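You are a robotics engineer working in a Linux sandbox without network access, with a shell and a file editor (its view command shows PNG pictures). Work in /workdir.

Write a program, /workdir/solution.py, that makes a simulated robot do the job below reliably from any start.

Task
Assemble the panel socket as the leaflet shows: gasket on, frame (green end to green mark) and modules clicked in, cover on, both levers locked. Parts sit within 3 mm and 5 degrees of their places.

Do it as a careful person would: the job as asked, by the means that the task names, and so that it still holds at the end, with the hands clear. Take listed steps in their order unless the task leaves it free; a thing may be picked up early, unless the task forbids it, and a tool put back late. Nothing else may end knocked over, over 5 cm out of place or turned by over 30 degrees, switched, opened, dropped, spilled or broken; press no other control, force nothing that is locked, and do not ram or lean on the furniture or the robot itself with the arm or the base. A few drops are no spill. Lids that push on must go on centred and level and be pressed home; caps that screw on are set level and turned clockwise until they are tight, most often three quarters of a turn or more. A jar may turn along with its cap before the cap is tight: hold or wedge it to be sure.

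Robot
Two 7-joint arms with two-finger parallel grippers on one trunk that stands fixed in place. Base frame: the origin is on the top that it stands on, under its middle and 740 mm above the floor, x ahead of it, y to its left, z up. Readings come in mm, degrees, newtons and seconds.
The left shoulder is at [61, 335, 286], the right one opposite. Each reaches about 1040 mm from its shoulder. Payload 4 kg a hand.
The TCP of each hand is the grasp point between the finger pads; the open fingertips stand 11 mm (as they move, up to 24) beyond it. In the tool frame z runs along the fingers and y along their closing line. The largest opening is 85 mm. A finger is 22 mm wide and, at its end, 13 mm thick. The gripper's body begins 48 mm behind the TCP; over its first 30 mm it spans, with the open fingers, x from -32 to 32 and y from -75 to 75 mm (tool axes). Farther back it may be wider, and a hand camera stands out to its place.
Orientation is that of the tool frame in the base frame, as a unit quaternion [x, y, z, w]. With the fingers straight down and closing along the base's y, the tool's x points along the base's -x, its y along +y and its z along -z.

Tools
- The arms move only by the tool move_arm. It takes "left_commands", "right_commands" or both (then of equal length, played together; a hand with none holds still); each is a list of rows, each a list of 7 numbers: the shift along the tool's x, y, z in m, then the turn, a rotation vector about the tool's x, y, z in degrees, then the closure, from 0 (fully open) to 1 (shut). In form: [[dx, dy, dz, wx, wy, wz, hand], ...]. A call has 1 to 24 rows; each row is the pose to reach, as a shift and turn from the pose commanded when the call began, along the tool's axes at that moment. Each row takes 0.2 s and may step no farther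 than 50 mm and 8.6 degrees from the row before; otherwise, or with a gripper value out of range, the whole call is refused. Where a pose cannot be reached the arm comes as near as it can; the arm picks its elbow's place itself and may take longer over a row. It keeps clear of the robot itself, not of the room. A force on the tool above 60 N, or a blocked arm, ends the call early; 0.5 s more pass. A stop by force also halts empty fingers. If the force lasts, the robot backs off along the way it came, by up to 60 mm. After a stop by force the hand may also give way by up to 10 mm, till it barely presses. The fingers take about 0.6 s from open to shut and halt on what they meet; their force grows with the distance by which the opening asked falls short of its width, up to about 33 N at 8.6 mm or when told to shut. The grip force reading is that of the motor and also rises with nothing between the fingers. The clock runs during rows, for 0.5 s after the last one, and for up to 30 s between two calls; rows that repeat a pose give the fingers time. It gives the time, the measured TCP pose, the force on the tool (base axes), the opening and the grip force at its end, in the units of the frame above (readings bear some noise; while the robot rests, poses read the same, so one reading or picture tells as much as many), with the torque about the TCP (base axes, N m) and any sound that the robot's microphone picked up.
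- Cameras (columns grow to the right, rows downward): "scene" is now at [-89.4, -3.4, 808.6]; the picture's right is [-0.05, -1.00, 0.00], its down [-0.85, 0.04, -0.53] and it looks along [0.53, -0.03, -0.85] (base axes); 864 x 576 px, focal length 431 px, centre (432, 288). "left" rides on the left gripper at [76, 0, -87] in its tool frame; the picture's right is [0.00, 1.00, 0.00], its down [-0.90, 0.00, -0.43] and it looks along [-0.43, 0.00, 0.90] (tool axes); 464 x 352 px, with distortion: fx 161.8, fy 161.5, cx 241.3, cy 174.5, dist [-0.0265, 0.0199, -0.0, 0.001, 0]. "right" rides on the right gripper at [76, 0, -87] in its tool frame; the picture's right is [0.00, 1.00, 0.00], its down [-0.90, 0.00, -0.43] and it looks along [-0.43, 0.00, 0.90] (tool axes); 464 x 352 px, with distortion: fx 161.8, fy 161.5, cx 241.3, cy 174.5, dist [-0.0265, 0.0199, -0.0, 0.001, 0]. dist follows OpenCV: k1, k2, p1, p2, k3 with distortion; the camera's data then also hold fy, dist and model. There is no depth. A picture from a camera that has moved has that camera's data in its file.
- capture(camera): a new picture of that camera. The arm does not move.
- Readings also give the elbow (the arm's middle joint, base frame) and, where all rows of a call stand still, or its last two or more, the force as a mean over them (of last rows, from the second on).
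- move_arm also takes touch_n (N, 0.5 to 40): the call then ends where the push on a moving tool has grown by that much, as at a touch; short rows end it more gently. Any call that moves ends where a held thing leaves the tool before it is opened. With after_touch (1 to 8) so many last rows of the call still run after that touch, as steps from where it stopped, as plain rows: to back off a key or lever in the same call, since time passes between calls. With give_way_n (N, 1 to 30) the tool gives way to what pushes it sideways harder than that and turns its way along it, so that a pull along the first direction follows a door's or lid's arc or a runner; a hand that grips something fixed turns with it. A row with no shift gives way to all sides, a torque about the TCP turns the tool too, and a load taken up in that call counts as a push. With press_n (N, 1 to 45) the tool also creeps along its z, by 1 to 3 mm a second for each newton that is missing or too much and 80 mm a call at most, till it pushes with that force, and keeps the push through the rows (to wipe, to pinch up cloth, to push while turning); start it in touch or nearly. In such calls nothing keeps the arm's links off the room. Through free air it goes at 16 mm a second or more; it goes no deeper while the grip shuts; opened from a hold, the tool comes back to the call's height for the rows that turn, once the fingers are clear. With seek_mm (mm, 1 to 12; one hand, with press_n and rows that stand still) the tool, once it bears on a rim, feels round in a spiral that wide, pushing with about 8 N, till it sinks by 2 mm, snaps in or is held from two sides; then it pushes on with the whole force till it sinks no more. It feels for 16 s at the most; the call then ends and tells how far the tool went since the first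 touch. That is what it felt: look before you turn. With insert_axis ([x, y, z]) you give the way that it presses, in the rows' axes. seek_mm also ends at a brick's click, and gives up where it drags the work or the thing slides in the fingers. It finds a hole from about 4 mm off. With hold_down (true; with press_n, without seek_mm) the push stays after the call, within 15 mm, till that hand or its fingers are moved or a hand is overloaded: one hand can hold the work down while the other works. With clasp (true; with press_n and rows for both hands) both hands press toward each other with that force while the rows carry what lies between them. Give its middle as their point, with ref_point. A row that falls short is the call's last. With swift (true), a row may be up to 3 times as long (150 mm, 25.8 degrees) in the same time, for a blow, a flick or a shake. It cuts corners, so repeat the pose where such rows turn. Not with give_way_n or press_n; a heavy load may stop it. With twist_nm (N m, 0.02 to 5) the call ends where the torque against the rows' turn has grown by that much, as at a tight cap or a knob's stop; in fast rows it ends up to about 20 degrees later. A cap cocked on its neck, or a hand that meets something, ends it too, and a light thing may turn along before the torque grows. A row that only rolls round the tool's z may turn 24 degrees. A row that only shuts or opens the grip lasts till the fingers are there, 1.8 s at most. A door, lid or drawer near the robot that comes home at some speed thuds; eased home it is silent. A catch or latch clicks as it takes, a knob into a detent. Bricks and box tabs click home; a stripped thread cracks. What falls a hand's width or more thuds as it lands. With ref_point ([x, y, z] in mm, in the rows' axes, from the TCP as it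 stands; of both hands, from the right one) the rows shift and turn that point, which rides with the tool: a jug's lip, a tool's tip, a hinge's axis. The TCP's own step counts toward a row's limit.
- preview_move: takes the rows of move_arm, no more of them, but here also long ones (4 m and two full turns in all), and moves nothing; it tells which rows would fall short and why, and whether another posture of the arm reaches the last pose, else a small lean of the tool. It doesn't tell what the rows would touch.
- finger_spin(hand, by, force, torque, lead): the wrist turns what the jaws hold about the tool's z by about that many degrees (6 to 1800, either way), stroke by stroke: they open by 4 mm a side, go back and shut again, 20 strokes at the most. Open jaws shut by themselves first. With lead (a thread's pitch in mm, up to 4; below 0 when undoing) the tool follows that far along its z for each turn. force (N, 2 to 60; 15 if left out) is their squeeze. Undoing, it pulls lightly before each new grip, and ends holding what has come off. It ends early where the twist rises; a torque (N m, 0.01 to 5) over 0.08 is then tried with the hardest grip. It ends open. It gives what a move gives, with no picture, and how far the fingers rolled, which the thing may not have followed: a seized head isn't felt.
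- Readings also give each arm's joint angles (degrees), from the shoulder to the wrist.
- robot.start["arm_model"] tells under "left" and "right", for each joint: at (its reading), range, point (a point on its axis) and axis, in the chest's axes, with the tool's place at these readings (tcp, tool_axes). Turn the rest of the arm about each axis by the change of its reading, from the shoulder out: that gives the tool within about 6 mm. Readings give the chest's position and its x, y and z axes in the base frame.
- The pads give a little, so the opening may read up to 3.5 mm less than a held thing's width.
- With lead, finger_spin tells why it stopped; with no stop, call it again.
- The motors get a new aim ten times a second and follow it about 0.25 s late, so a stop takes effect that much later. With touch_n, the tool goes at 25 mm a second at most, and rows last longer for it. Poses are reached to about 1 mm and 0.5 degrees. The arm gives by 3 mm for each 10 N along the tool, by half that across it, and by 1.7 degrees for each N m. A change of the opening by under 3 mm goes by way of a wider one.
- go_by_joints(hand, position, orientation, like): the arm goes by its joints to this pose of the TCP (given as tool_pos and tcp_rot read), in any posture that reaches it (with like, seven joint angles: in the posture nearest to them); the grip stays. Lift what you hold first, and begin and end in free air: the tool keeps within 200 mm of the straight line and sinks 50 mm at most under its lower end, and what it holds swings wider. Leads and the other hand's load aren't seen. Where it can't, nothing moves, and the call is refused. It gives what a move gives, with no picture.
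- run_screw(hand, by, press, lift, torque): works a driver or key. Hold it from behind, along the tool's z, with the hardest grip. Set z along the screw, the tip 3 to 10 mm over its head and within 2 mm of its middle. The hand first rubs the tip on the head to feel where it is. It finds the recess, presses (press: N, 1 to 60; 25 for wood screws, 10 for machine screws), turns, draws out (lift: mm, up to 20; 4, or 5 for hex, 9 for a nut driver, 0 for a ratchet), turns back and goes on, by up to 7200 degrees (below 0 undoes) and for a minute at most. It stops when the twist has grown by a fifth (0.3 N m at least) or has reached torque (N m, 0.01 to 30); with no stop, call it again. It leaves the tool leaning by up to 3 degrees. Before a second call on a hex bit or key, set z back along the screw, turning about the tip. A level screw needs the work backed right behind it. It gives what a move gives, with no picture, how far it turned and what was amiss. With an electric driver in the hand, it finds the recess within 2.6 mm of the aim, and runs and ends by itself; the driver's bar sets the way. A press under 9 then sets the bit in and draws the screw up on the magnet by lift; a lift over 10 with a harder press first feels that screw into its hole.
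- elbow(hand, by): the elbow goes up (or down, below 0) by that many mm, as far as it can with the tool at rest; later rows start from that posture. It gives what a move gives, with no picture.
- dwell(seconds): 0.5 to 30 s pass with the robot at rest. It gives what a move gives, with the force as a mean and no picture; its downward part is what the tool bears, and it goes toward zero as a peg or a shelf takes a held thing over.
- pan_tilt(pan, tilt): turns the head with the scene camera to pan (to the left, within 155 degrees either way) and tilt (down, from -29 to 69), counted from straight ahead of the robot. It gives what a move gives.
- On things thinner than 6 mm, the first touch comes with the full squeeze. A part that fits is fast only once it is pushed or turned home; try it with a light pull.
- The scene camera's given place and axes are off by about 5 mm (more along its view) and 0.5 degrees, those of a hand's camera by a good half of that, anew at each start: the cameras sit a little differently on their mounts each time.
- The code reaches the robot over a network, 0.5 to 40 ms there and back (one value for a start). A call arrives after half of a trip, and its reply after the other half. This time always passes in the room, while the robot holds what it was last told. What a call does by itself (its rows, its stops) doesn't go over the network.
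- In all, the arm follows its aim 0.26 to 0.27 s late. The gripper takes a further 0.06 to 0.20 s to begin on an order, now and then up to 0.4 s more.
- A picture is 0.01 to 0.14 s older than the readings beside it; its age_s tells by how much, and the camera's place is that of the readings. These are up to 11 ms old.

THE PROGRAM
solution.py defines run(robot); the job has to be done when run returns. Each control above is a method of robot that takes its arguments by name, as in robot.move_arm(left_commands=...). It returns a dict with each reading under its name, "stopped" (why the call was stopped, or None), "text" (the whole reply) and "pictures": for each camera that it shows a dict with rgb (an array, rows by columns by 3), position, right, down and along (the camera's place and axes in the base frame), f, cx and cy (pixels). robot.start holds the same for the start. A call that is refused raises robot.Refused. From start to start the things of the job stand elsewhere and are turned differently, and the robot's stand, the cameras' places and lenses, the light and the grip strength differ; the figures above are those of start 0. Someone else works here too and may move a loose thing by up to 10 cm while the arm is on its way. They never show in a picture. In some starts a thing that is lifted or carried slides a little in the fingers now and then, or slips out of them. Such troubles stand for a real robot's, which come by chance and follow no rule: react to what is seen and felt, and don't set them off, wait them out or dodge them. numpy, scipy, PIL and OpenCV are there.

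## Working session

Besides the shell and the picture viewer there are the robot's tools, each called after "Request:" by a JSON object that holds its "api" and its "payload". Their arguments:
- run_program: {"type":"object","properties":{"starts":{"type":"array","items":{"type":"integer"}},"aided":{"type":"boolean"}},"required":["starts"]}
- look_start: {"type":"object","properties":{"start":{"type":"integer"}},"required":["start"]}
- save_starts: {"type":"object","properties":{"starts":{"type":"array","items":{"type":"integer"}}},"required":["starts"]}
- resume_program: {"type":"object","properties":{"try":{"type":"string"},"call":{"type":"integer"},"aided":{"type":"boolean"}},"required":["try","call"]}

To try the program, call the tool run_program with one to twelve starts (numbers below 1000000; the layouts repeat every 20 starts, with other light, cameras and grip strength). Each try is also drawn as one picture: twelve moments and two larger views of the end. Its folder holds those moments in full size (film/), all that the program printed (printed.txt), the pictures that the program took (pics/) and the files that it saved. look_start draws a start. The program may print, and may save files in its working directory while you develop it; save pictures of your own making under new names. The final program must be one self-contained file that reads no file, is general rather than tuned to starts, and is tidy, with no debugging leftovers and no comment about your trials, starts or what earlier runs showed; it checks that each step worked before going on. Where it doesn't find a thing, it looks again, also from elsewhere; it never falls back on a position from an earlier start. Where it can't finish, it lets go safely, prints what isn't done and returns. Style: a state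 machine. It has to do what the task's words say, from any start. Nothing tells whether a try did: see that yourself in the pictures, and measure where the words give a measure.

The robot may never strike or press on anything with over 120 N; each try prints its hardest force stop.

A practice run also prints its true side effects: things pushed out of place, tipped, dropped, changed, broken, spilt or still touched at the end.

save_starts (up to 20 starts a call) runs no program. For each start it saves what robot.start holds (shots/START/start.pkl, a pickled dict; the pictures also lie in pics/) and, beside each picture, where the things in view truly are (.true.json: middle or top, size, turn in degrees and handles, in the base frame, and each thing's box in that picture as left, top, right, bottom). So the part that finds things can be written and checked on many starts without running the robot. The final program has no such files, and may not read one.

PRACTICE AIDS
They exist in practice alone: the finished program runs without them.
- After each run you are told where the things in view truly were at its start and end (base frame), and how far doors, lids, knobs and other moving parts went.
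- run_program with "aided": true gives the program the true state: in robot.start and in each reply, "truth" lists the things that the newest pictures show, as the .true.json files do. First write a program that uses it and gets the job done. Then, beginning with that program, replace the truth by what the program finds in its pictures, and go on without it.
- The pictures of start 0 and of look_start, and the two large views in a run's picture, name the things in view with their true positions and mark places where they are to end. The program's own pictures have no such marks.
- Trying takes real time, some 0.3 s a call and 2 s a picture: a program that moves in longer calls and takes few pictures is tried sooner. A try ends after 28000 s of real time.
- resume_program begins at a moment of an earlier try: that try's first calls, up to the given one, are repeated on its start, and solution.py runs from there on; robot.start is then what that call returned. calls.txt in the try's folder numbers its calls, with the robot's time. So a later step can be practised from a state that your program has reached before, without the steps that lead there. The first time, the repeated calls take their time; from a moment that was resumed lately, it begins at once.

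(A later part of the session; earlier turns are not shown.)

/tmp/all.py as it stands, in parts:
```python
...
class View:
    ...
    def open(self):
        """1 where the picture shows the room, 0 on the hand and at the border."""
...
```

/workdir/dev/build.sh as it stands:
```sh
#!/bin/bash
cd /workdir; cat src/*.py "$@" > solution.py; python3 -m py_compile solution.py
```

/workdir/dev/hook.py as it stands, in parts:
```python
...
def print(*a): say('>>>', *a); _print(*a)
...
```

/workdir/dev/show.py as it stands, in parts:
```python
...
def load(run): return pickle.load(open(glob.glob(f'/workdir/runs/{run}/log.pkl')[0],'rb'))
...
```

```bash
cd /workdir && cat dev/lg.py dev/hook.py; cat runs/049_start149/pics/387_right.json; sed -n 662,760p solution.py; sed -n 220,244p solution.py
```

```text
import sys; sys.path.insert(0,'/workdir/dev')
from t3 import *
KINDS=[s.SOCKET_KIND,s.LEAFLET_KIND,s.BOARD_KIND,s.STAND_KIND,s.FRAME_KIND,s.COVER_KIND,s.GASKET_KIND,*s.MODULE_KINDS]
def logs(run):
    L=load(run); last={l['side']:l['mount'] for l in L}
    for l in L: l['view']=mkview(l,last[l['side']] if l['tag'] in('calibrate','locate') else None)
    lf=[l['truth'] for l in L if any(t['name']=='leaflet' for t in l['truth'])][0]
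    for l in L:
        T=l['snap']['things']
        if len(T)>1:
            if run.startswith('021'): T[1]=(1,leaflet(lf).tolist(),.5,False)
            if l['side'] and hasattr(s,'LEAFLET_SHEET'): l['view'].ignore(s.apply(np.array(T[1][1]),s.LEAFLET_SHEET))
    return L
def things(l): return [s.Thing(KINDS[k],np.array(p),r,f) for k,p,r,f in l['snap']['things']]
def held(l):
    h=l['snap']['held']; return h and s.Thing(KINDS[h[0]],l['tool']@np.array(h[1]))
def at(L,a,b=None): return [l for l in L if a<=l['calls']<=(b or a)]
def crop(v,p,r):
    c=v.project(np.array(p,float)).astype(int); H,W=v.rgb.shape[:2]; c=np.clip(c,r,[W-r,H-r]); return (c[0]-r,c[1]-r,c[0]+r,c[1]+r)
def fmt(T): return f"{T[:3,3].round(1)} r{s.rotvec_between(np.eye(4),T).round(1)}"
import types
def cell_from(l,st):
    start=pickle.load(open(f'/workdir/shots/{st%20}/start.pkl','rb')); c=s.Cell(types.SimpleNamespace(start=start)); d=l['snap']
    c.things=things(l); c.floor=d['floor']; c.arm=c.arms[d['arm']]
    for a,(aim,mount,op) in zip(c.arms,d['arms']): a.aim,a.mount,a.opening,a.width=np.array(aim),np.array(mount),op,op; a.pose=a.aim
    return c
_cf=cell_from
def cell_from(l,st):
    c=_cf(l,st)
    if len(c.things)>1:
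        c.leaflet=c.things[1]
        for a in c.arms: a.ridge=s.apply(c.leaflet.pose,s.LEAFLET_RIDGE)
    return c


# ---- development hooks
import pickle, time, traceback
np.set_printoptions(suppress=True, precision=1, linewidth=200)
LOG = []
class Dev:
    sups = []; job = None; truth = []; t = 0; calls = 0; last = None; state = ''
OUT = open('dev.txt', 'w')
_print = print
def say(*a): _print(f'[{Dev.calls} {Dev.t:.0f}s]', *a, file=OUT, flush=True)
def print(*a): say('>>>', *a); _print(*a)
JOINTS = []
def tilt_of(pose): return float(np.degrees(np.arccos(np.clip(pose[2, 2], -1, 1))))
def fmt(T): return f"{T[:3,3].round(1)} r{rotvec_between(np.eye(4),T).round(1)}"
def rel(T): return inverse(Dev.job.socket.pose) @ T
def snapshot(job):
    c = job.cell
    kinds = [SOCKET_KIND, LEAFLET_KIND, BOARD_KIND, STAND_KIND, FRAME_KIND, COVER_KIND, GASKET_KIND, *MODULE_KINDS]
    return dict(things=[(kinds.index(t.kind), t.pose.tolist(), t.rating, t.fitted) for t in c.things], floor=c.floor,
                arm=c.arms.index(c.arm), arms=[(a.aim.tolist(), a.mount.tolist(), a.opening) for a in c.arms],
                left=len(job.steps or []), levers=dict(job.open_levers), calls=Dev.calls,
                part=c.things.index(job.part) if job.part in c.things else None,
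                held=c.held and (kinds.index(c.held.kind), c.held.pose.tolist()))
def restore(job, d):
    c = job.cell
    kinds = [SOCKET_KIND, LEAFLET_KIND, BOARD_KIND, STAND_KIND, FRAME_KIND, COVER_KIND, GASKET_KIND, *MODULE_KINDS]
    c.things = [Thing(kinds[k], np.array(p), r, f) for k, p, r, f in d['things']]; c.floor = d['floor']; c.arm = c.arms[d['arm']]
    for a, (aim, mount, opening) in zip(c.arms, d['arms']): a.aim, a.mount, a.opening = np.array(aim), np.array(mount), opening
    for a in c.arms: a.ridge = apply(c.things[1].pose, LEAFLET_RIDGE)
    job.socket = c.things[0]; c.leaflet = c.things[1]; K = {k.colour[0]: k for k in MODULE_KINDS}
    job.steps = steps_for(job.socket.pose, [K[x] for x in 'owbwpy'])[9 - d['left']:]; job.open_levers = d['levers']; Dev.calls = d['calls']
class Spy:
    def __init__(s, robot): s.r = robot; s.start = robot.start; s.Refused = robot.Refused
    def __getattr__(s, k):
        f = getattr(s.r, k)
        def call(**kw):
            Dev.calls += 1
            r = f(**kw); Dev.t = r.get('t', Dev.t); Dev.last = r
            if 'left_joint angles' in r: JOINTS.append((Dev.calls, k, *[[r[a + x] for x in ('_tool_pos', '_tcp_rot', '_joint angles', '_elbow')] for a in ('left', 'right')]))
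            if k == 'elbow': a = kw['hand']; p = [x for x in Dev.job.cell.arms if x.side == a][0]; say('    elbow', a, round(kw['by']), np.round(np.subtract(r[a + '_elbow'], p.elbow)), np.round(r[a + '_tool_pos'] - p.pose[:3, 3], 1), np.round(r[a + '_joint angles']), r['text'][-90:].replace('\n', ' ') if r[a + '_elbow'][2] - p.elbow[2] < kw['by'] - 20 else '')
            if k == 'capture': Dev.truth = r.get('truth', [])
            if k == 'preview_move' and any('fall short' in x for x in r): say('   preview:', r['text'][:260].replace('\n', ' '))
            if 'left the tool' in str(r.get('stopped')): say('    LOST', r['text'][:400].replace('\n', ' '), fmt(rel(Dev.job.arm.aim)), apply(inverse(Dev.job.socket.pose), r[Dev.job.arm.side + '_tool_pos']), Dev.state)
            if r.get('stopped') or r.get('heard'): say('   ', k, r.get('heard') or '', (r.get('stopped') or '').split('): ')[-1][:60])
            return r
        return call
def true_of(thing, pose=None):
    m = apply(thing.pose if pose is None else pose, thing.kind.shape.middle); w = thing.kind.name.split()[0]
    c = [t for t in Dev.truth if w in t['name'] and (w != 'socket')]
    if not c: return ''
    t = min(c, key=lambda t: np.linalg.norm(m - t['centre']))
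    return f"err{(m - t['centre']).round(1)} tilt{t.get('tilt')}"
def wrap(cls, name, after=None, before=None):
    f = getattr(cls, name)
    def g(self, *a, **k):
        x = before(self, *a, **k) if before else None
        r = f(self, *a, **k)
        if after: after(self, r, x, *a, **k)
        return r
    setattr(cls, name, g)
def keepview(self, r, x, picture, arm=None):
    LOG.append(dict(tag=Dev.state, calls=Dev.calls, png=cv2.imencode('.png', self.rgb.astype(np.uint8))[1], f=self.focal, c=self.centre, lens=self.lens, tool=getattr(self, 'tool', None),
                    mount=arm and arm.mount, side=arm and arm.side, width=arm and arm.width, placed=getattr(self, 'placed', None), truth=Dev.truth, snap=snapshot(Dev.job)))
wrap(View, '__init__', keepview)
SNAPS = []
def enter(name):
    def before(self):
        Dev.state = name
        if name == 'choose': SNAPS.append(snapshot(self)); say('CHOOSE', self.steps[0].kind.name if self.steps else '', f'cpu{time.process_time():.0f}')
    return before
def report(name):
    def after(self, r, x):
        p = self.part
        if name == 'leaflet': say('located', fmt(self.socket.pose), [round(t.rating, 2) for t in self.cell.things], [(apply(self.cell.things[1].pose @ turn(-60 * X), (0, 95, 0))[:2] - t['centre'][:2]).round() for t in Dev.truth if t['name'] == 'leaflet'])
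        if name == 'calibrate': say('socket', fmt(self.socket.pose), [fmt(inverse(NOMINAL_MOUNT) @ a.mount) for a in self.cell.arms], ''.join(s.kind.name[0] for s in self.steps))
        if name == 'survey': say('survey', ' '.join(f'{t.kind.name[:3]}{t.rating:.2f}{rel(shift(t.middle))[:2,3].round().astype(int)}' for t in self.cell.things))
        if name == 'orient': say('  look', p.kind.name, f'{p.rating:.2f}', rel(shift(p.middle))[:3, 3].round(), f'tilt{tilt_of(p.pose):.0f}', true_of(p), len(self.views))
        if name == 'approach' and r is State.GRASP:
            q = self.plan; say('  plan', q.arm.side, self.after_grasp.name, f'cost{q.cost:.1f} g{q.grasp.cost:.1f} p{q.pick.cost:.1f} w{q.grasp.width} open{q.pick.opening} d{q.grasp.depth:.1f} lean{180-tilt_of(p.pose@q.grasp.tool):.0f} slide{q.pick.slide}')
        if name == 'press': say('  pressed', r.name, self.arm.heard_snap)
        if name in ('check', 'lock', 'search', 'set_down', 'recover'): say('  ', name, '->', r.name, true_of(p) if name == 'check' else '')
    return after
for st in State: wrap(Assembly, st.name.lower(), report(st.name.lower()), enter(st.name.lower()))
wrap(Assembly, 'inspect', lambda s, r, x: say('    in hand', fmt(shift(-apply(x, s.cell.held.kind.shape.middle)) @ s.cell.held.pose @ shift(s.cell.held.kind.shape.middle) @ inverse(shift(-x[:3, 3]) @ x)), f'w{s.arm.width} sup{Dev.sups[0]:.2f}/{max(Dev.sups):.2f}', true_of(s.cell.held, s.arm.pose @ s.cell.held.pose)), lambda s: (Dev.sups.clear(), s.cell.held.pose.copy())[1])
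def moved(self, r, x, *a, **k):
    j = Dev.job
    if Dev.state == 'lock' and k.get('touch_n') == 35: say('    arc', self.width, self.force)
    if Dev.state == 'insert' and (k.get('step') == 1.5 or 'seek_mm' in k): say('    seek to' if 'seek_mm' in k else '    down to', f'{j.height_over(j.step.seat):.1f}', self.force, (inverse(j.step.seat) @ self.pose @ j.cell.held.pose)[:2, 3])
    if Dev.state == 'press' and k.get('touch_n'): say('    press', f'{self.pose[2,3]-j.step.seat[2,3]-j.step.top-fingertip_reach(0):.1f}', self.force)
wrap(Arm, 'move', moved)
_fit = fit_shape
def fit_shape(*a, **k):
    f = _fit(*a, **k)
    if 'axes' in k: Dev.sups.append(f.support)
    elif Dev.state in ('check', 'calibrate') or Dev.state == 'grasp' and len(a[2]) == 1 or Dev.state == 'locate' and len(a) == 4: say('    fit', Dev.state, f'{f.support:.2f}', fmt(inverse(a[1]) @ f.pose))
    return f
_lr = lever_reach
def lever_reach(end, view):
    r = _lr(end, view); say('    lever reach', r, apply(inverse(end), view.camera[:3, 3]), [t.get('now') for t in Dev.truth if 'lever' in t['name']]); return r
_holes = holes_on
def holes_on(m, v, o):
    r = _holes(m, v, o)
    if m.pose[2, 2] < .7 or not r or r < .07: say('    holes', m.pose[:3, 2].round(1), r and round(r, 3))
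    return r
_find = find
def find(kind, *a, **k):
    r = _find(kind, *a, **k)
    if Dev.state == 'search' or Dev.state == 'look' and (not r or r[0].rating < SURE): say('    found', ' | '.join(f'{t.rating:.2f} t{tilt_of(t.pose):.0f} {true_of(t)}' for t in r[:3]))
    return r
RESUME = None
def run(robot):
    job = Dev.job = Assembly(Spy(robot)); Dev.state = ''
    if RESUME:
        restore(job, RESUME); job.unfold = lambda: State.CHOOSE
    try: job.run()
    except Exception: traceback.print_exc(); print(traceback.format_exc())
    print('troubles', job.troubles, 'moves', job.moves, f'cpu{time.process_time():.0f}', __import__('resource').getrusage(0).ru_maxrss // 1024, 'MB')
    pickle.dump(LOG, open('log.pkl', 'wb')); pickle.dump(SNAPS, open('snaps.pkl', 'wb')); pickle.dump(JOINTS, open('joints.pkl', 'wb'))
{"position": [546.7, 14.5, 186.9], "right": [0.865, 0.5017, -0.0046], "down": [0.455, -0.7805, 0.4287], "along": [0.2114, -0.373, -0.9034], "f": 161.8, "cx": 241.3, "cy": 174.5, "fy": 161.5, "dist": [-0.0265, 0.0199, -0.0, 0.001, 0], "model": "radial", "age_s": 0.024}def best_of(things):
    return max(things, key=lambda thing: thing.rating)


def resting(shape, rotvec=(0, 0, 0), height=0.0):
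    """The shape turned about its middle and set down at that height over the origin."""
    pose = turn(rotvec) @ shift(-shape.middle)
    return shift(0, 0, height - Body(shape.solids, pose).lowest()) @ pose


def levelled(shape, pose, floor=0.0):
    """The pose, tipped about the shape's middle onto its lowest face and set down at that height."""
    up = max([*pose[:3, :3].T, *-pose[:3, :3].T], key=lambda axis: axis[2])
    pose = turn_about(apply(pose, shape.middle), unit(np.cross(up, Z)) * np.degrees(np.arccos(min(up[2], 1)))) @ pose
    return shift(0, 0, floor - Body(shape.solids, pose).lowest()) @ pose


def rolled(shape, pose, angle):
    """The pose, turned about the shape's x, with its underside at the same height."""
    way = pose @ turn_about(shape.middle, angle * X)
    return shift(0, 0, Body(shape.solids, pose).lowest() - Body(shape.solids, way).lowest()) @ way


def turned_over(part, step):
    return [rolled(part.kind.shape, part.pose, angle) for angle in range(0, 360, step)]


def rate(kind, poses, views, others, blur):
    """For each pose, how well the pictures show the kind's colour and how well its edges, from 0 to 1."""
    shape, turns, origins = kind.shape, poses[:, :3, :3], poses[:, :3, 3]
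    pick = slice(None, None, len(shape.point) // 64 + 1)
    upward = np.maximum(turns[:, 2] @ shape.swatch_face.T - 0.3, 0)
    used = upward.any(axis=0)
    colours = shape.swatch_colour[used]
    swatches, points, ahead = (local @ turns.transpose(0, 2, 1) + origins[:, None] for local in
                               (shape.swatch[used], shape.point[pick], (shape.point + shape.along)[pick]))
    tops, peaks = ((swatches * weight).sum(axis=1) / (weight.sum(axis=1) + 1e-9)
                   for weight in (upward[:, used, None], upward[:, used, None] * np.exp(swatches[..., 2:] / 8)))
    sums = np.zeros((4, len(poses)))
    for view in views:
        seen = view.shows(tops, others)
        seen[~seen] = view.shows(peaks[~seen], others)
        if not seen.any():
            continue
        eye = np.einsum("hji,hj->hi", turns[seen], view.camera[:3, 3] - origins[seen])
        sight = unit(eye - shape.middle)
        worth = (200 / np.linalg.norm(eye, axis=1)[:, None]) ** 2
        pixels = view.project(swatches[seen])
        weight = worth * sample(view.open, pixels) * upward[seen][:, used]
        weight *= np.maximum(sight @ shape.swatch_face[used].T, 0)
        share = sum(sample(view.smear(name or kind.colour, blur), pixels) * (colours == name) for name in set(colours))
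        sums[:2, seen] += (weight * share).sum(axis=1), weight.sum(axis=1)
        facing = [eye @ face.T > (face * shape.point[pick]).sum(axis=1) for face in shape.faces[pick].swapaxes(0, 1)]
        pixels = view.project(points[seen])
        run = view.project(ahead[seen]) - pixels
        dx, dy = run[..., 0], run[..., 1]
        length = np.hypot(dx, dy) + 1e-6
        grain = sample(view.edge_map(blur), pixels)
        answer = (grain[..., 0] * (dy * dy - dx * dx) - grain[..., 1] * 2 * dx * dy) / length ** 2
        shown = (facing[0] ^ facing[1]) + 0.5 * (facing[0] & facing[1] & ~shape.outline_only[pick])
        weight = worth * sample(view.open, pixels) * shown * length / length.max(axis=1, keepdims=True)
        sums[2:, seen] += (weight * answer).sum(axis=1), weight.sum(axis=1)
    return sums[0] / (sums[1] + 0.1), np.maximum(sums[2] / (sums[3] + 1), 0)


def likelihood(kind, poses, views, others, blur, prior=1.0):
    """How well the pictures show a thing at each of the poses. A loose part can't be sunk in the table."""
    lowest = (poses[:, 2, :3] @ kind.shape.corners.T).min(axis=1) + poses[:, 2, 3]
    scores = prior * (ramp(lowest, -10, -2) if kind.loose else np.ones(len(poses)))
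    possible = np.flatnonzero(scores)
    for first in range(0, len(possible), 1000):
        batch = possible[first:first + 1000]
        colour, edges = rate(kind, poses[batch], views, others, blur)
        scores[batch] *= colour * (edges + 0.1)
    return scores


def varied(shape, poses, steps):
    """The poses, each shifted and turned about the shape's middle by its row of six numbers."""
    result = np.tile(np.eye(4), (len(steps), 1, 1))
    result[:, :3, :3] = Rotation.from_rotvec(steps[:, 3:], degrees=True).as_matrix() @ poses[..., :3, :3]
    result[:, :3, 3] = poses[..., :3, 3] + steps[:, :3] + (poses - result)[:, :3, :3] @ shape.middle
    return result


def blobs(kind, rest, views, others, middle, radius, count):
    """The places where the kind's colour shows best in its form, with edges round it, at the height of its top."""
    cell, shape = 3.0, kind.shape
    span = np.arange(-radius - shape.size / 2, radius + shape.size / 2, cell)
    swatches = apply(rest, shape.swatch[shape.swatch_face @ rest[2, :3] > 0.7])
    rim = apply(rest, shape.point[(shape.faces @ rest[2, :3]).max(axis=1) > 0.7])
    rim = rim[::len(rim) // 24 + 1]
    grid = np.dstack(np.meshgrid(span + middle[0], span + middle[1], swatches[:, 2].mean()))
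    sums = np.zeros((4, len(span), len(span)), np.float32)
    shares = [sample(view.paint(kind.colour), view.project(grid)) for view in views]
    hit = sum(shares, sums[0]) > 0.05
    for view, share in zip(views, shares):
        pixels = view.project(grid)
        weight = sample(view.open, pixels) * (200 / np.linalg.norm(grid - view.camera[:3, 3], axis=2)) ** 2
def walls(x, y, z, thickness):
    """Four boxes that form a ring of this outer size."""
    return ([box((end * x / 2, end * (x / 2 - thickness)), y, z) for end in (-1, 1)]
            + [box(x, (side * y / 2, side * (y / 2 - thickness)), z) for side in (-1, 1)])


def socket_shape():
    solids = [box(150, 120, (0, 11)), box(108, (-55, -37), (0, MARK_Z - 1)), box(134, 62, (0, 36)),
              box(124, 52, (0, SHOULDER_Z))]
    for end in (-1, 1):
        solids += [box((end * 55.2, end * 58), 44, (0, COLLAR_Z - 2)),
                   box(116, (end * 18.8, end * 22), (0, COLLAR_Z - 2)),
                   box((end * 77, end * 89), 60, (43, 55))]
        for side in (-1, 1):
            solids += [box((end * 33, end * 89), (side * 26, side * 30.5), (43, 62)),
                       box((end * 58, end * 78), (side * 26, side * 33), (55, 79)),
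                       box((end * 59, end * 69), (side * 42, side * 52), (0, 16))]
    shape = Shape(solids, 2.5)
    shape.add_rectangle(149.1, 119.2, 10.7, contrast=-1)
    shape.add_rectangle(109.8, 37.0, 73.2, contrast=-1)
    for x in SLOT_X:
        shape.add_rectangle((x - 7.2, x + 7.2), (MARK_Y - 7.1, MARK_Y + 7.1), MARK_Z, contrast=1)
    return shape.add_swatches(np.linspace(-65, 65, 7), (-56, 42, 53), [11])
```

```bash
cd /workdir && bash dev/build.sh dev/hook.py
```

```text
(no output)
```

Request:
{"api": "run_program", "payload": {"starts": [148,149], "aided": true}}

```text
start 148: the program ran to its end; ended at 732 s after 506 calls; force stops 0; side effects: none; picture: runs/050_start148/film.png
truly, at the start (base frame, mm): gasket middle [467.0, 130.0, 17.0], turned 117.0 degrees; socket cover middle [281.0, 42.0, 27.0], turned -56.0 degrees; module frame middle [432.0, 8.0, 26.0], turned 93.0 degrees; orange power module middle [800.0, -273.0, 17.0], turned 115.0 degrees; white signal module middle [501.0, -110.0, 17.0], turned 36.0 degrees; blue air module middle [483.0, -159.0, 17.0], turned 41.0 degrees; white signal module middle [624.0, 6.0, 17.0], turned -97.0 degrees; purple data module middle [397.0, -138.0, 17.0], turned 29.0 degrees; yellow brake module middle [665.0, -87.0, 17.0], turned -162.0 degrees; leaflet middle [253.0, -249.0, 133.0], turned 136.0 degrees; right locking lever middle [478.0, 16.0, 52.0], turned to 45.0 degrees (shut 0.0, open 45.0); ribbed parts board middle [391.0, 92.0, 7.0], turned 117.0 degrees; left locking lever middle [582.0, -87.0, 52.0], turned to 45.0 degrees (shut 0.0, open 45.0); module stand middle [675.0, -223.0, 6.0], turned 135.0 degrees
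truly, at the end (base frame, mm): gasket middle [530.0, -35.0, 65.0], turned -45.0 degrees; socket cover middle [530.0, -35.0, 88.0], turned 135.0 degrees; module frame middle [529.0, -34.0, 75.0], turned 135.0 degrees; orange power module middle [561.0, -66.0, 84.0], turned 135.0 degrees; white signal module middle [549.0, -54.0, 84.0], turned -45.0 degrees; blue air module middle [537.0, -42.0, 84.0], turned 135.0 degrees; white signal module middle [524.0, -29.0, 84.0], turned -45.0 degrees; purple data module middle [512.0, -17.0, 84.0], turned -45.0 degrees; yellow brake module middle [499.0, -4.0, 84.0], turned -44.0 degrees
truly, parts that move: right locking lever turns from 0 (shut) to 45 (open) degrees: 45 at the start, -0 to 45 on the way, -0 at the end; left locking lever turns from 0 (shut) to 45 (open) degrees: 45 at the start, -0 to 45 on the way, 0 at the end
The socket is assembled.
troubles 0 moves 0 cpu131 395 MB

start 149: the program ran to its end; ended at 1294 s after 845 calls; force stops 0; side effects: none; picture: runs/050_start149/film.png
truly, at the start (base frame, mm): gasket middle [287.0, 188.0, 17.0], turned 135.0 degrees; socket cover middle [113.0, 116.0, 30.0], turned 147.0 degrees; module frame middle [559.0, 55.0, 11.0], turned 134.0 degrees; orange power module middle [560.0, -271.0, 17.0], turned -132.0 degrees; white signal module middle [525.0, -31.0, 17.0], turned -12.0 degrees; blue air module middle [455.0, -181.0, 17.0], turned -64.0 degrees; white signal module middle [326.0, 54.0, 17.0], turned -113.0 degrees; purple data module middle [316.0, -89.0, 17.0], turned 100.0 degrees; yellow brake module middle [412.0, -82.0, 17.0], turned 88.0 degrees; left locking lever middle [511.0, -17.0, 52.0], turned to 45.0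 degrees (shut 0.0, open 45.0); leaflet middle [228.0, -247.0, 133.0], turned 131.0 degrees; right locking lever middle [408.0, 87.0, 52.0], turned to 45.0 degrees (shut 0.0, open 45.0); module stand middle [605.0, -152.0, 6.0], turned 135.0 degrees; ribbed parts board middle [227.0, 128.0, 7.0], turned 135.0 degrees
truly, at the end (base frame, mm): gasket middle [459.0, 35.0, 65.0], turned 135.0 degrees; socket cover middle [460.0, 35.0, 88.0], turned 135.0 degrees; module frame middle [459.0, 36.0, 75.0], turned 135.0 degrees; orange power module middle [491.0, 4.0, 84.0], turned -45.0 degrees; white signal module middle [453.0, 42.0, 84.0], turned 135.0 degrees; blue air module middle [466.0, 29.0, 84.0], turned -45.0 degrees; white signal module middle [478.0, 17.0, 84.0], turned 135.0 degrees; purple data module middle [441.0, 54.0, 84.0], turned 135.0 degrees; yellow brake module middle [428.0, 66.0, 84.0], turned 135.0 degrees; connector hood middle [494.0, -719.0, 28.0], turned 140.0 degrees
truly, parts that move: left locking lever turns from 0 (shut) to 45 (open) degrees: 45 at the start, -0 to 45 on the way, -0 at the end; right locking lever turns from 0 (shut) to 45 (open) degrees: 45 at the start, -0 to 45 on the way, -0 at the end
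search: the white module isn't found
search: the white module isn't found
grasp: the frame didn't come free
check: the cover doesn't sit in its place
The socket is assembled.
troubles 4 moves 0 cpu325 375 MB
```

```bash
cd /workdir && bash dev/build.sh && cmp solution.py runs/047_start140/solution.py; cut -c1-230 runs/050_start149/dev.txt | head -150; grep -h "fit check" runs/050_start148/dev.txt
```

```text
[2 3s]     elbow left 50 [-53. -71.  41.] [ 0.   0.  -0.1] [-37.  21. -62.  78.  18.  92. 157.] 
[20 32s]     fit locate 0.71 [-0.  0.  0.] r[ 0. -0.  0.]
[33 53s] located [459.4  37.    0. ] r[ -0.    0.  134.9] [0.43, 0.44] [array([-0., -1.])]
[50 80s]     elbow right 37 [-38.  40.  33.] [0.1 0.  0.3] [ 26.  52. -25.  66.  22.  66.  83.] 
[52 80s]     fit calibrate 0.83 [-1.6  0.9 -0. ] r[-0.   0.   0.2]
[52 80s]     fit calibrate 0.72 [ 1.5 -0.8 -0. ] r[ 0.  -0.   0.3]
[75 116s]     elbow left 66 [-67. -82.  63.] [ 0.  -0.1 -0.2] [ 10.  36. -28. 100.  22.  49.  87.] 
[77 116s]     fit calibrate 0.85 [ 0.1 -0.   0. ] r[-0. -0. -0.]
[77 116s]     fit calibrate 0.70 [-0.1  0.   0. ] r[ 0.  0. -0.]
[77 116s] socket [459.9  35.3   0. ] r[ -0.    0.  135.1] ['[ 0.8 -1.9  0.6] r[-0.1 -0.1 -0.2]', '[-0.2 -1.1  2.9] r[-0.3 -0.1 -0. ]'] gfowbwpyc
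[144 247s] survey soc0.43[0 0] lea0.44[-32 418] boa0.51[231  99] sta0.62[-235   31] fra0.72[-58 -84] cov0.81[303 187] gas0.72[230  14] ora0.54[-287  147] yel0.58[-48 117] blu0.63[-149  157] pur0.48[ 14 190] whi0.61[108  80]
[144 247s] CHOOSE gasket cpu88
[167 289s]     found 0.18 t95 err[-6.8 -3.1 -2.3] tilt0 | 0.10 t180 err[ -5.4 -12.2  -0. ] tilt0 | 0.08 t90 err[-2.1 -7.4 24.5] tilt0
[180 332s]     found 0.25 t0 err[ 3.1 -1.  -0. ] tilt0
[194 350s]     found 0.05 t178 err[ -5.7 -10.4   0.7] tilt0 | 0.03 t8 err[-13.3  15.8   4.8] tilt0 | 0.02 t90 err[26.1 -4.9 -9.5] tilt0
[206 365s]     found 0.06 t90 err[  4.3 -10.3  24.4] tilt0 | 0.03 t3 err[37.1  6.6 11.5] tilt0
[206 365s] >>> search: the white module isn't found
[213 385s]    recover -> CHOOSE 
[213 385s] CHOOSE gasket cpu160
[241 416s]     found 0.22 t0 err[ 3.  -1.4  0. ] tilt0 | 0.20 t109 err[77.  54.5 75.8] tilt0 | 0.20 t133 err[-79.6  42.5  76. ] tilt0
[255 461s]     found 0.35 t4 err[-1.8 -4.5 -0.2] tilt0
[268 478s]     found 0.11 t91 err[73.8 55.  85.3] tilt0 | 0.02 t40 err[88.8 73.2 -3.8] tilt0
[281 492s]     found 0.05 t130 err[ 93.1 -50.7  86.2] tilt0
[281 492s] >>> search: the white module isn't found
[288 506s]    recover -> CHOOSE 
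[288 506s] CHOOSE gasket cpu220
[292 518s]     elbow right 41 [-57.  24.  33.] [0.  0.1 0.2] [ 49.  53. -27.  66.  24.  66.  74.] 
[299 524s]   look gasket 0.73 [230.  14.  17.] tilt0 err[-0.1 -0.2 -0.5] tilt0 2
[302 528s]   plan right INSERT cost0.7 g0.6 p0.0 w52.0 open68.0 d7.0 lean0 slide[0. 0. 0.]
[304 530s]     fit grasp 0.73 [ 0.1  0.1 -0. ] r[-0.   0.  -0.1]
[310 538s]     in hand [ 0.2 -0.   0. ] r[-0. -1. -0.] w52.2 sup0.70/0.70 err[-0.   0.3  0.5] tilt0
[315 544s]     in hand [0.1 0.2 0.3] r[-0.1  2.1 -0.2] w52.2 sup0.66/0.66 err[-0.2  0.2 -0.2] tilt1
[319 550s]     down to 3.0 [ 0.4 -0.6 -0.1] [0.4 0.1]
[330 560s]     fit check 0.69 [ 0.9 -0.  -1.8] r[ 0.3  0.6 -0.4]
[330 560s]    check -> CHOOSE err[ 0.8 -0.6 -0.5] tilt0
[330 560s] CHOOSE frame cpu224
[339 568s]   look frame 0.69 [-58. -84.  11.] tilt0 err[ 1.3 -1.4 -0. ] tilt0 2
[341 575s]   plan right INSERT cost2.4 g1.0 p1.3 w36.6 open47.6 d8.0 lean0 slide[0. 0. 0.]
[343 576s]     fit grasp 0.61 [ 0.7 -0.1 -0. ] r[ 0.  -0.   0.1]
[352 587s]     move_arm  the force on the tool changed by as much as was asked; the c
[355 590s] >>> grasp: the frame didn't come free
[361 603s]    recover -> CHOOSE 
[361 603s] CHOOSE frame cpu229
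[371 616s]   look frame 0.71 [-59. -84.  11.] tilt0 err[ 1.3 -0.7 -0. ] tilt0 2
[374 624s]     elbow right 36 [-21.  45.  34.] [0.1 0.3 0.5] [ 17.  64. -25.  50.   8.  72. 103.] 
[375 625s]   plan right INSERT cost1.9 g1.5 p0.0 w36.6 open52.6 d12.0 lean15 slide[0. 0. 0.]
[377 626s]     fit grasp 0.73 [ 0.1  0.1 -0. ] r[0.  0.  0.1]
[382 635s]     in hand [-0.   0.6 -0.2] r[-0.1  0.   0.6] w36.7 sup0.73/0.73 err[ 0.5 -1.1  0.7] tilt0
[387 639s]     in hand [-0.1 -0.2  0.1] r[ 0.  -0.5 -0.1] w36.7 sup0.68/0.68 err[ 0.7 -1.  -0. ] tilt1
[390 644s]     down to 1.2 [-0.5 -0.3  1.8] [-0.   0.1]
[391 646s]     move_arm snap 
[391 646s]     down to 0.6 [-2.3 -0.7  5.4] [0.3 0.2]
[397 655s]     press 5.2 [-0.3 -0.3 -0.1]
[398 657s]     press -0.2 [0.7 1.1 6.4]
[399 657s]   pressed CHECK True
[409 666s]     fit check 0.69 [-0.2  0.  -0.5] r[-0.3  0.   0.1]
[409 666s]    check -> CHOOSE err[ 0.8 -0.6  0. ] tilt0
[409 666s] CHOOSE orange module cpu234
[419 676s]   look orange module 0.80 [-288.  147.   17.] tilt0 err[ 0.3 -0.8  0. ] tilt0 2
[422 681s]   plan right INSERT cost0.2 g0.0 p0.0 w30.0 open46.0 d15.0 lean0 slide[0. 0. 0.]
[424 682s]     fit grasp 0.66 [ 0.7  0.3 -0. ] r[-0.  0. -0.]
[430 691s]     in hand [-0.1  0.   0. ] r[-0.  -0.8  0. ] w29.7 sup0.65/0.65 err[-0.3 -0.8  1.1] tilt0
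[434 696s]     in hand [ 0.6 -0.1  0.1] r[-0.   0.8  0. ] w29.7 sup0.54/0.54 err[ 0.2 -0.1  0.8] tilt1
[436 700s]     down to 13.6 [-0.1 -0.6  1.8] [0.  0.2]
[437 701s]     down to 11.8 [-1.7 -0.4  2.2] [-0.1 -0. ]
[442 708s]     press 13.2 [ 0.2  0.  -0. ]
[443 711s]     move_arm snap 
[443 711s]     press -0.2 [-4.6 -2.5 10.2]
[444 711s]   pressed CHOOSE True
[444 711s] CHOOSE white module cpu236
[454 721s]     holes [-0. -0.  1.] 0.057
[454 721s]     holes [-0. -0.  1.] 0.057
[454 721s]   look white module 0.70 [108.  81.  17.] tilt0 err[0.5 0.2 0. ] tilt0 2
[456 726s]   plan right INSERT cost0.0 g0.0 p0.0 w15.0 open31.0 d11.0 lean0 slide[0. 0. 0.]
[458 727s]     fit grasp 0.76 [-0.1 -0.  -0. ] r[-0.   0.  -0.7]
[464 736s]     in hand [0.2 0.  0.1] r[-0.  -1.2  0. ] w14.8 sup0.70/0.70 err[-0.3 -0.2  1.1] tilt1
[469 743s]     in hand [ 0.  0. -0.] r[-0.1  1.6  0.1] w14.5 sup0.65/0.65 err[-0.7  0.4  1.3] tilt2
[477 752s]     move_arm  the force on the tool changed by as much as was asked; the c
[477 752s]     down to 18.1 [-1.2 -0.5  1. ] [-0.4 -0.6]
[478 755s]     move_arm  it sank and bears again, or is held from two sides; the comm
[478 755s]     seek to 11.0 [-2.1 -0.7  5.9] [ 0.2 -0.1]
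[483 761s]     press 13.4 [-0.1 -0.2  0.1]
[484 764s]     move_arm snap 
[484 764s]     press -0.4 [-0.4 -1.4  9. ]
[485 765s]   pressed CHOOSE True
[485 765s] CHOOSE blue module cpu240
[494 774s]   look blue module 0.58 [-150.  157.   17.] tilt0 err[ 0. -1. -0.] tilt0 2
[497 778s]   plan right INSERT cost0.0 g0.0 p0.0 w15.0 open31.0 d11.0 lean0 slide[0. 0. 0.]
[499 780s]     fit grasp 0.74 [ 0.6  0.5 -0. ] r[0.  0.  0.1]
[505 788s]     in hand [-0.6  0.   0. ] r[ 0.  -1.3  0. ] w14.9 sup0.67/0.67 err[-0.7  0.   0.1] tilt0
[510 793s]     in hand [0.1 0.1 0. ] r[ 0.  -0.2  0.1] w14.2 sup0.65/0.65 err[-0.3  0.1  0.9] tilt1
[513 798s]     down to 17.7 [-2.6 -2.3  7. ] [-0.3  0.1]
[514 800s]     move_arm  it sank and bears again, or is held from two sides; the comm
[514 800s]     seek to 11.6 [-2.9 -1.7  7. ] [0.3 1.1]
[519 806s]     press 27.6 [-0.5 -0.8 -0.1]
[520 808s]     press 15.1 [ 0.1  0.3 -0.3]
[521 811s]     move_arm snap 
[521 811s]     press -0.2 [-1.7 -2.1 10.3]
[522 812s]   pressed CHOOSE True
[522 812s] CHOOSE white module cpu243
[545 838s]     found 0.25 t180 err[ 3.5 -6.5 -0. ] tilt0 | 0.16 t126 err[-172.6 -172.2  -52.6] tilt0 | 0.13 t176 err[-160.7 -120.8  -65.7] tilt0
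[558 882s]     found 0.39 t0 err[ 0.2 -0.4  0. ] tilt0
[558 882s]    search -> ORIENT 
[558 882s]     holes [ 0. -0.  1.] None
[562 889s]     holes [ 0. -0.  1.] None
[562 889s]     holes [-0.2 -1.   0. ] 0.038
[562 889s]     holes [-0.2 -1.   0. ] 0.038
[562 889s]     holes [ 0.2  1.  -0. ] None
[572 905s]     holes [ 0.2  1.  -0. ] None
[572 905s]     holes [-0.  0. -1.] None
[572 905s]   look white module 0.39 [-93.   1.  17.] tilt0 err[ 0.1 -0.3 -0. ] tilt0 5
[582 935s]   plan right SET_DOWN cost8.0 g4.2 p1.5 w33.54101966249684 open49.54101966249684 d30.0 lean45 slide[ 11.3 -11.3   0. ]
[584 936s]     fit grasp 0.65 [ 0.3 -0.  -0. ] r[-0.  -0.   0.1]
[591 947s]     in hand [0.2 0.1 0. ] r[-0.2  0.8  0.1] w33.4 sup0.82/0.82 err[-0.5  0.2 -0.7] tilt0
[595 953s]     elbow right 36 [-7. 80. 36.] [0.1 0.1 0. ] [-13.  40. -22. 114. -69.  31. 133.] 
[598 958s]     elbow right 58 [0. 0. 0.] [ 0.  -0.1  0. ] [  85.   45.   60.  132. -176.    4.  116.] hest axes: [[1.0, 0.0, 0.0], [0.0, 1.0, 0.0], [0.0, 0.0, 1.0]] head pan, tilt: [0.0, 55.0]
[600 962s]     elbow right 55 [ 64. -74.  51.] [ 0.1  0.2 -0.3] [  63.   42.   28.  107. -148.  -50.   52.] 
[603 965s]     in hand [-0.1  0.  -0. ] r[-0.1  0.   0. ] w33.4 sup0.75/0.75 err[-0.6 -0.6 -0. ] tilt0
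[605 969s]     move_arm  the force on the tool changed by as much as was asked; the c
[607 971s]    set_down -> LOOK 
[616 980s]     holes [ 0. -0.  1.] 0.059
[616 980s]     holes [ 0. -0.  1.] 0.059
[616 980s]   look white module 0.75 [-200.  174.   17.] tilt0 err[-0.5 -0.  -0. ] tilt0 2
[617 980s]    preview: right hand would fall short: row 17, 18, 19 (row 17: joint 6, 7 at its end (1 is at the shoulder); short by 9.0 mm and 7.0 degrees; another posture of the arm reaches the last pose)
[619 986s]   plan right INSERT cost0.3 g0.1 p0.0 w30.0 open46.0 d11.0 lean0 slide[0. 0. 0.]
[621 986s]     fit grasp 0.58 [0.6 0.1 0. ] r[0.  0.  0.5]
[626 994s]     in hand [ 0.3 -0.   0. ] r[-0.   0.7  0. ] w30.1 sup0.42/0.42 err[ 0.6  0.3 -0.1] tilt1
[630 998s]     in hand [-0.2 -0.1 -0. ] r[ 0.  -0.2  0. ] w30.1 sup0.65/0.65 err[ 0.3  0.1 -0.4] tilt1
[632 1002s]     down to 15.1 [0.6 0.6 3.8] [-0.   0.1]
[633 1004s]     down to 12.4 [0.3 2.7 2. ] [0.2 0.1]
[638 1009s]     press 27.8 [0.7 0.5 0.2]
[639 1012s]     press 13.5 [-0.1  0.4 -0.1]
[640 1014s]     move_arm snap 
[640 1014s]     press -0.2 [-2.6 -2.8  9.2]
[641 1015s]   pressed CHOOSE True
[641 1015s] CHOOSE purple module cpu306
[650 1024s]   look purple module 0.51 [ 15. 190.  17.] tilt0 err[-0.7  0.1 -0. ] tilt0 2
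[652 1028s]   plan right INSERT cost0.3 g0.1 p0.0 w30.0 open46.0 d11.0 lean0 slide[0. 0. 0.]
[654 1029s]     fit grasp 0.69 [ 0.7 -0.5 -0. ] r[0. 0. 0.]
[660 1038s]     in hand [0.3 0.  0.1] r[-0.  -1.7  0. ] w30.0 sup0.68/0.68 err[ 0.2  0.7 -0.3] tilt0
[665 1043s]     in hand [0.5 0.1 0. ] r[-0.1  0.8  0. ] w30.0 sup0.60/0.60 err[-0.  -0.5 -0.1] tilt1
[671 1051s]     down to 12.3 [-2.6 -0.8  2.8] [0.5 0.2]
[677 1059s]     press 12.0 [-0.2 -0.1  0. ]
[678 1061s]     move_arm snap 
[678 1061s]     press -0.2 [-0.  -1.8 10.6]
[679 1062s]   pressed CHOOSE True
[679 1062s] CHOOSE yellow module cpu309
[689 1072s]   look yellow module 0.66 [-48. 117.  17.] tilt0 err[-0.2  0.5 -0. ] tilt0 2
[692 1078s]     elbow right 37 [-49.  54.  34.] [0.2 0.2 0.4] [  15.   37.  -29.  107. -155.  -43.  123.] 
[693 1079s]   plan right INSERT cost0.2 g0.0 p0.0 w15.0 open31.0 d11.0 lean0 slide[0. 0. 0.]
[163 261s]     fit check 0.69 [-0.7 -0.3 -0.8] r[-0.7 -0.7  0. ]
[210 324s]     fit check 0.76 [ 0.1  0.7 -1.5] r[0.2 0.4 0.3]
[478 678s]     fit check 0.82 [-0.5  0.3 -0.5] r[ 0.8 -0.1  0.2]
```

```bash
cd /workdir && tail -42 runs/050_start149/dev.txt | cut -c1-200; echo; for f in runs/0[34]*/dev.txt; do awk '/CHOOSE cover/{c=1} c&&/fit check/{print FILENAME, $0}' $f; done | cut -c1-150 | tail -70
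```

```text
[737 1124s]    preview: right hand would fall short: row 10, 11, 12, 13, 14 (row 10: joint 6, 7 at its end (1 is at the shoulder); short by 3.0 mm and 2.0 degrees; another posture of the arm reaches t
[738 1124s]    preview: right hand would fall short: row 10, 11, 12, 13, 14, 15, 16, 17, 18, 19, 20, 21, 22 (row 10: joint 6, 7 at its end (1 is at the shoulder); short by 3.0 mm and 2.0 degrees; anot
[739 1124s]    preview: right hand would fall short: row 10, 11, 12, 13, 14 (row 10: joint 6, 7 at its end (1 is at the shoulder); short by 3.0 mm and 2.0 degrees; another posture of the arm reaches t
[740 1124s]    preview: right hand would fall short: row 10, 11, 12, 13, 14, 15, 16, 17, 18, 19, 20, 21, 22 (row 10: joint 6, 7 at its end (1 is at the shoulder); short by 3.0 mm and 3.0 degrees; anot
[741 1124s]    preview: right hand would fall short: row 10, 11, 12, 13, 14 (row 10: joint 6, 7 at its end (1 is at the shoulder); short by 3.0 mm and 3.0 degrees; another posture of the arm reaches t
[742 1124s]    preview: right hand would fall short: row 10, 11, 12, 13, 14, 15, 16, 17, 18, 19, 20, 21, 22 (row 10: joint 6, 7 at its end (1 is at the shoulder); short by 3.0 mm and 3.0 degrees; anot
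[743 1124s]    preview: right hand would fall short: row 10, 11, 12, 13, 14 (row 10: joint 6, 7 at its end (1 is at the shoulder); short by 3.0 mm and 3.0 degrees; another posture of the arm reaches t
[747 1138s]   plan right INSERT cost0.6 g0.0 p0.0 w52.0 open68.0 d29.0 lean8 slide[0. 0. 0.]
[749 1139s]     fit grasp 0.93 [-0.1  0.1 -0. ] r[-0.   0.   0.1]
[755 1149s]     in hand [ 0.2 -0.1  0.3] r[ 0.  -0.2  0.1] w52.0 sup0.73/0.73 err[-0.  -0.   0.7] tilt8
[760 1155s]     in hand [0.1 0.  0.3] r[0.  0.3 0. ] w52.0 sup0.63/0.64 err[ 0.1 -0.   0. ] tilt0
[768 1166s]     down to 0.4 [-1.6  1.4  2.6] [-0.8 -0.1]
[773 1172s]     press 16.7 [-0.1  0.2  0.7]
[774 1174s]     press 1.3 [ 0.1 -0.1  0.1]
[775 1176s]     press -0.3 [-1.2 -1.6  6.6]
[776 1176s]   pressed CHECK False
[783 1185s]     elbow right 30 [-50.  30.  28.] [-0.3  0.   0.1] [  31.   38.  -29.   87. -160.  -60.  146.] 
[785 1186s]     fit check 0.66 [ 0.  -2.   1.4] r[-5.4  0.2 -0.1]
[785 1186s] >>> check: the cover doesn't sit in its place
[788 1188s]    preview: right hand would fall short: row 11, 12, 13, 14 (row 11: joint 6, 7 at its end (1 is at the shoulder); short by 17.0 mm and 0.0 degrees; another posture of the arm reaches the 
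[790 1204s]    recover -> CHOOSE 
[790 1204s] CHOOSE cover cpu320
[799 1217s]   look cover 0.69 [-0.  0. 88.] tilt0 err[-0.1  0.1 -0.4] tilt0 2
[803 1224s]     press 17.4 [-0.5 -0.1 -0.2]
[804 1225s]     press 16.8 [-0.4 -0.3 -0.7]
[805 1226s]     press 16.7 [0.2 0.1 0.3]
[806 1228s]     press 1.9 [-0.1 -0.1 -0. ]
[807 1230s]     press -0.5 [-1.9 -2.4 10.5]
[808 1231s]   pressed CHECK False
[818 1240s]     fit check 0.65 [ 0.2 -1.3  1.2] r[-1.8 -0.3  0.1]
[818 1240s]    check -> CHOOSE err[-0.2  0.4 -0.5] tilt0
[818 1240s] CHOOSE  cpu325
[824 1255s]     arc 60.7 [-1.7  6.2 -7.9]
[830 1263s]     lever reach 77.5 [ 47.6 -25.5 238.1] [-0.0, 45.0]
[830 1263s]    lock -> CHOOSE 
[830 1263s] CHOOSE  cpu325
[835 1277s]     arc 61.2 [ 1.9 -3.5 -3.5]
[841 1285s]     lever reach 77.25 [ 56.5  -5.9 239.8] [-0.0, -0.0]
[841 1285s]    lock -> CHOOSE 
[841 1285s] CHOOSE  cpu325
[845 1294s] >>> The socket is assembled.
[845 1294s] >>> troubles 4 moves 0 cpu325 375 MB

runs/030_start61/dev.txt [963 1585s]     fit check 0.90 [ 0.2 -0.3  0.4] r[-0.2 -0.2 -0.1]
runs/030_start63/dev.txt [1128 1845s]     fit check 0.79 [-0.7 -2.   0.4] r[-3.   0.  -0.2]
runs/030_start64/dev.txt [1113 1798s]     fit check 0.87 [-0.7 -0.7  0.5] r[-0.4  0.1 -0. ]
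runs/030_start65/dev.txt [792 1375s]     fit check 0.79 [-0.2  0.2  0.1] r[ 0.4 -0.  -0.4]
runs/031_start66/dev.txt [1234 2074s]     fit check 0.91 [ 0.4 -0.4  0.7] r[ 0.  -0.1 -0. ]
runs/031_start67/dev.txt [960 1670s]     fit check 0.80 [-0.2 -0.5 -0. ] r[-0.5 -0.1 -0.1]
runs/031_start68/dev.txt [742 1257s]     fit check 0.88 [ 0.3 -0.4  0.5] r[-0.1 -0.  -0.1]
runs/031_start70/dev.txt [1440 2675s]     fit check 0.67 [-0.2 -1.1  0.6] r[-2.6 -0.2 -0.1]
runs/032_start68/dev.txt [921 1500s]     fit check 0.86 [ 0.6 -0.1  0.3] r[-0.3  0.2 -0.1]
runs/032_start72/dev.txt [1375 2364s]     fit check 0.73 [0.2 1.8 0.4] r[ 2.8  0.1 -0. ]
runs/032_start73/dev.txt [879 1494s]     fit check 0.90 [0.2 0.2 0.2] r[0.3 0.1 0. ]
runs/032_start75/dev.txt [1797 2966s]     fit check 0.72 [-0.6 -1.6  0.4] r[-2.2  0.  -0.1]
runs/033_start70/dev.txt [1743 3257s]     fit check 0.77 [-0.1 -0.9  0.5] r[-1.1  0.3  0.3]
runs/033_start72/dev.txt [1137 1923s]     fit check 0.69 [ 1.1 -1.9 -0. ] r[-2.6  0.2 -0.1]
runs/033_start74/dev.txt [1378 2322s]     fit check 0.77 [ 0.1 -0.5  0.2] r[-0.8  0.1 -0.2]
runs/033_start76/dev.txt [666 1102s]     fit check 0.74 [ 0.4 -1.4 -0.3] r[-2.4 -0.1 -0. ]
runs/034_start79/dev.txt [546 850s]     fit check 0.81 [-0.8 -0.1  0.2] r[-0.4 -0.6 -0.1]
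runs/034_start80/dev.txt [467 708s]     fit check 0.71 [0.4 0.5 0.6] r[ 0.5  0.1 -0.1]
runs/034_start81/dev.txt [499 770s]     fit check 0.71 [-0.1 -1.5  0.4] r[-3.1 -0.2  0. ]
runs/034_start82/dev.txt [495 785s]     fit check 0.92 [ 0.5 -0.2  0.2] r[-0.2 -0.   0. ]
runs/034_start83/dev.txt [573 826s]     fit check 0.74 [ 0.5 -1.6 -0.1] r[-2.7  0.2 -0. ]
runs/034_start84/dev.txt [479 733s]     fit check 0.88 [-0.8 -0.3  0.1] r[ 0.1 -0.1  0.2]
runs/034_start85/dev.txt [409 632s]     fit check 0.94 [-0.1  0.2  0. ] r[-0.6  0.2 -0. ]
runs/034_start86/dev.txt [460 704s]     fit check 0.81 [ 0.3 -1.6 -0.2] r[-2.5  0.2 -0.1]
runs/035_start90/dev.txt [1187 1977s]     fit check 0.75 [-0.5 -1.4  0.9] r[-3.1  0.1  0.3]
runs/036_start77/dev.txt [549 818s]     fit check 0.84 [-0.8 -0.1 -0. ] r[ 0.3 -0.1 -0.1]
runs/039_start91/dev.txt [408 618s]     fit check 0.71 [ 0.  -1.5 -0.3] r[-3.1  0.1  0.2]
runs/039_start92/dev.txt [432 648s]     fit check 0.84 [-0.1 -0.3  0.3] r[-0.4 -0.5 -0.1]
runs/039_start93/dev.txt [425 629s]     fit check 0.81 [0.2 1.1 0.5] r[ 0.8  0.1 -0.1]
runs/039_start94/dev.txt [465 711s]     fit check 0.89 [-0.2  0.1 -0.3] r[-0. -0. -0.]
runs/039_start96/dev.txt [467 695s]     fit check 0.88 [-0.1 -0.5 -0.2] r[-1.1 -0.   0.2]
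runs/039_start98/dev.txt [401 607s]     fit check 0.92 [-0.3 -0.4 -0.1] r[-0.5  0.1  0.1]
runs/044_start122/dev.txt [428 619s]     fit check 0.92 [-0.4 -0.1  0.2] r[-0.3  0.2 -0. ]
runs/045_start122/dev.txt [421 738s]     fit check 0.89 [0.2 0.5 0. ] r[-0.3  0.2 -0. ]
runs/046_start122/dev.txt [625 1023s]     fit check 0.85 [0.1 0.  0.1] r[-0.5 -0.1 -0. ]
```

```bash
cd /workdir && ls shots | tr '\n' ' '; echo; ls runs | grep -E "start(9|29|49|69|89|109|129|149)$"; for r in $(ls runs | grep -E "start(9|29|49|69|89|109)$"); do echo == $r; tail -8 runs/$r/printed.txt | cut -c1-150; done; python3 - <<'E'
import json,glob
for d in sorted(glob.glob('shots/*'),key=lambda d:int(d.split('/')[1])):
    n=int(d.split('/')[1])
    if n%20!=9: continue
    for f in glob.glob(d+'/pics/*scene*.true.json'):
        T=json.load(open(f)); T=T if isinstance(T,list) else T.get('things',T)
        print(n,[(t['name'][:6],t.get('centre')) for t in T if 'module' in t['name']])
E
cat dev/t3.py | head -60
```

```text
0 1 10 11 12 13 14 15 16 17 18 19 2 3 4 5 6 7 8 9 
021_start9
025_start29
026_start29
027_start49
029_start109
031_start69
049_start149
050_start149
== 021_start9







[447 700s] troubles 20 moves 0 cpu277
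== 025_start29
== 026_start29
insert: dropped
insert: dropped
search: the white module isn't found
search: the white module isn't found
search: the white module isn't found
search: the white module isn't found
Not done: white module, purple module, yellow module, cover, lever at the green end, lever at the plain end
troubles 5 moves 1 cpu500 368 MB
== 027_start49
approach: there is no way to take the cover
approach: there is no way to take the cover
approach: there is no way to take the cover
approach: there is no way to take the cover
approach: there is no way to take the cover
approach: there is no way to take the cover
Not done: cover, lever at the green end, lever at the plain end
troubles 30 moves 26 cpu416 395 MB
== 029_start109
grasp: the fingers met something beside the part
The socket is assembled.
== 031_start69
search: the cover isn't found
search: the cover isn't found
search: the cover isn't found
search: the cover isn't found
search: the cover isn't found
search: the cover isn't found
Not done: cover, lever at the green end, lever at the plain end
troubles 8 moves 0 cpu648 433 MB
9 [('module', [559.0, 55.0, 11.0]), ('orange', [560.0, -271.0, 17.0]), ('white ', [525.0, -31.0, 17.0]), ('blue a', [455.0, -181.0, 17.0]), ('white ', [326.0, 54.0, 17.0]), ('purple', [316.0, -89.0, 17.0]), ('yellow', [412.0, -82.0, 17.0]), ('module', [605.0, -152.0, 6.0])]
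import sys,time; sys.path.insert(0,'dev')
from show import *
np.set_printoptions(suppress=True,precision=1,linewidth=200)
KN={'gasket':s.GASKET_KIND,'socket cover':s.COVER_KIND,'module frame':s.FRAME_KIND,'module stand':s.STAND_KIND,'ribbed parts board':s.BOARD_KIND}
def kind_of(n): return KN.get(n) or {k.colour:k for k in s.MODULE_KINDS}.get(n.split()[0] if n.endswith('module') else '')
def err(th,T):
    c=[t for t in T if kind_of(t['name']) is th.kind]
    if not c: return 'n/a'
    t=min(c,key=lambda t:np.linalg.norm(th.middle-t['centre']))
    d=th.middle-t['centre']
    if np.linalg.norm(d)>25: return f'FALSE{th.middle.round(0)}'
    tl=s.tilt_of(th.pose); tl=min(tl,180-tl)
    return f"d{np.linalg.norm(d[:2]):.1f},z{d[2]:.0f},y{(s.yaw_of(th.pose)-t['yaw']+90)%180-90:.0f},t{tl-t['tilt']:.0f}"
def leaflet(T):
    lf=[t for t in T if t['name']=='leaflet'][0]
    return s.flat(*lf['centre'][:2],0,lf['yaw'])@s.shift(0,-95,4.3)@s.turn(60*s.X)
RB=s.Body(np.array([s.box(100,100,(0,100)),s.box((-130,110),70,(100,170)),s.box((-150,30),90,(100,700)),s.box((10,110),(280,380),(0,340)),s.box((10,110),(-280,-380),(0,340))]),np.eye(4))
if __name__=='__main__':
  names=sys.argv[1].split(',')
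  for st in (list(map(int,sys.argv[2].split(','))) if len(sys.argv)>2 else dataset()):
    L,S,T=loadset(st)
    V=[l['view'] for l in L if l['tag']=='survey']
    O=[RB,s.Body(s.SOCKET.solids,S),s.Body(s.LEAFLET.solids,leaflet(T))]
    for k in [*list(KN.values())[::-1],*s.MODULE_KINDS]:
        t0=time.time(); F=s.find(k,V,O,s.apply(S,[0,60,0]),480,8 if k.colour=='white' else 4)
        O+=[f.body for f in F[:2 if k.colour=='white' else 1] if f.rating>.3]
        if any(n in k.name for n in names): print(st,k.name,f'{time.time()-t0:.1f}s',' | '.join(f'{f.rating:.2f} {err(f,T)}' for f in F[:3 if k.colour=='white' else 2]))
```

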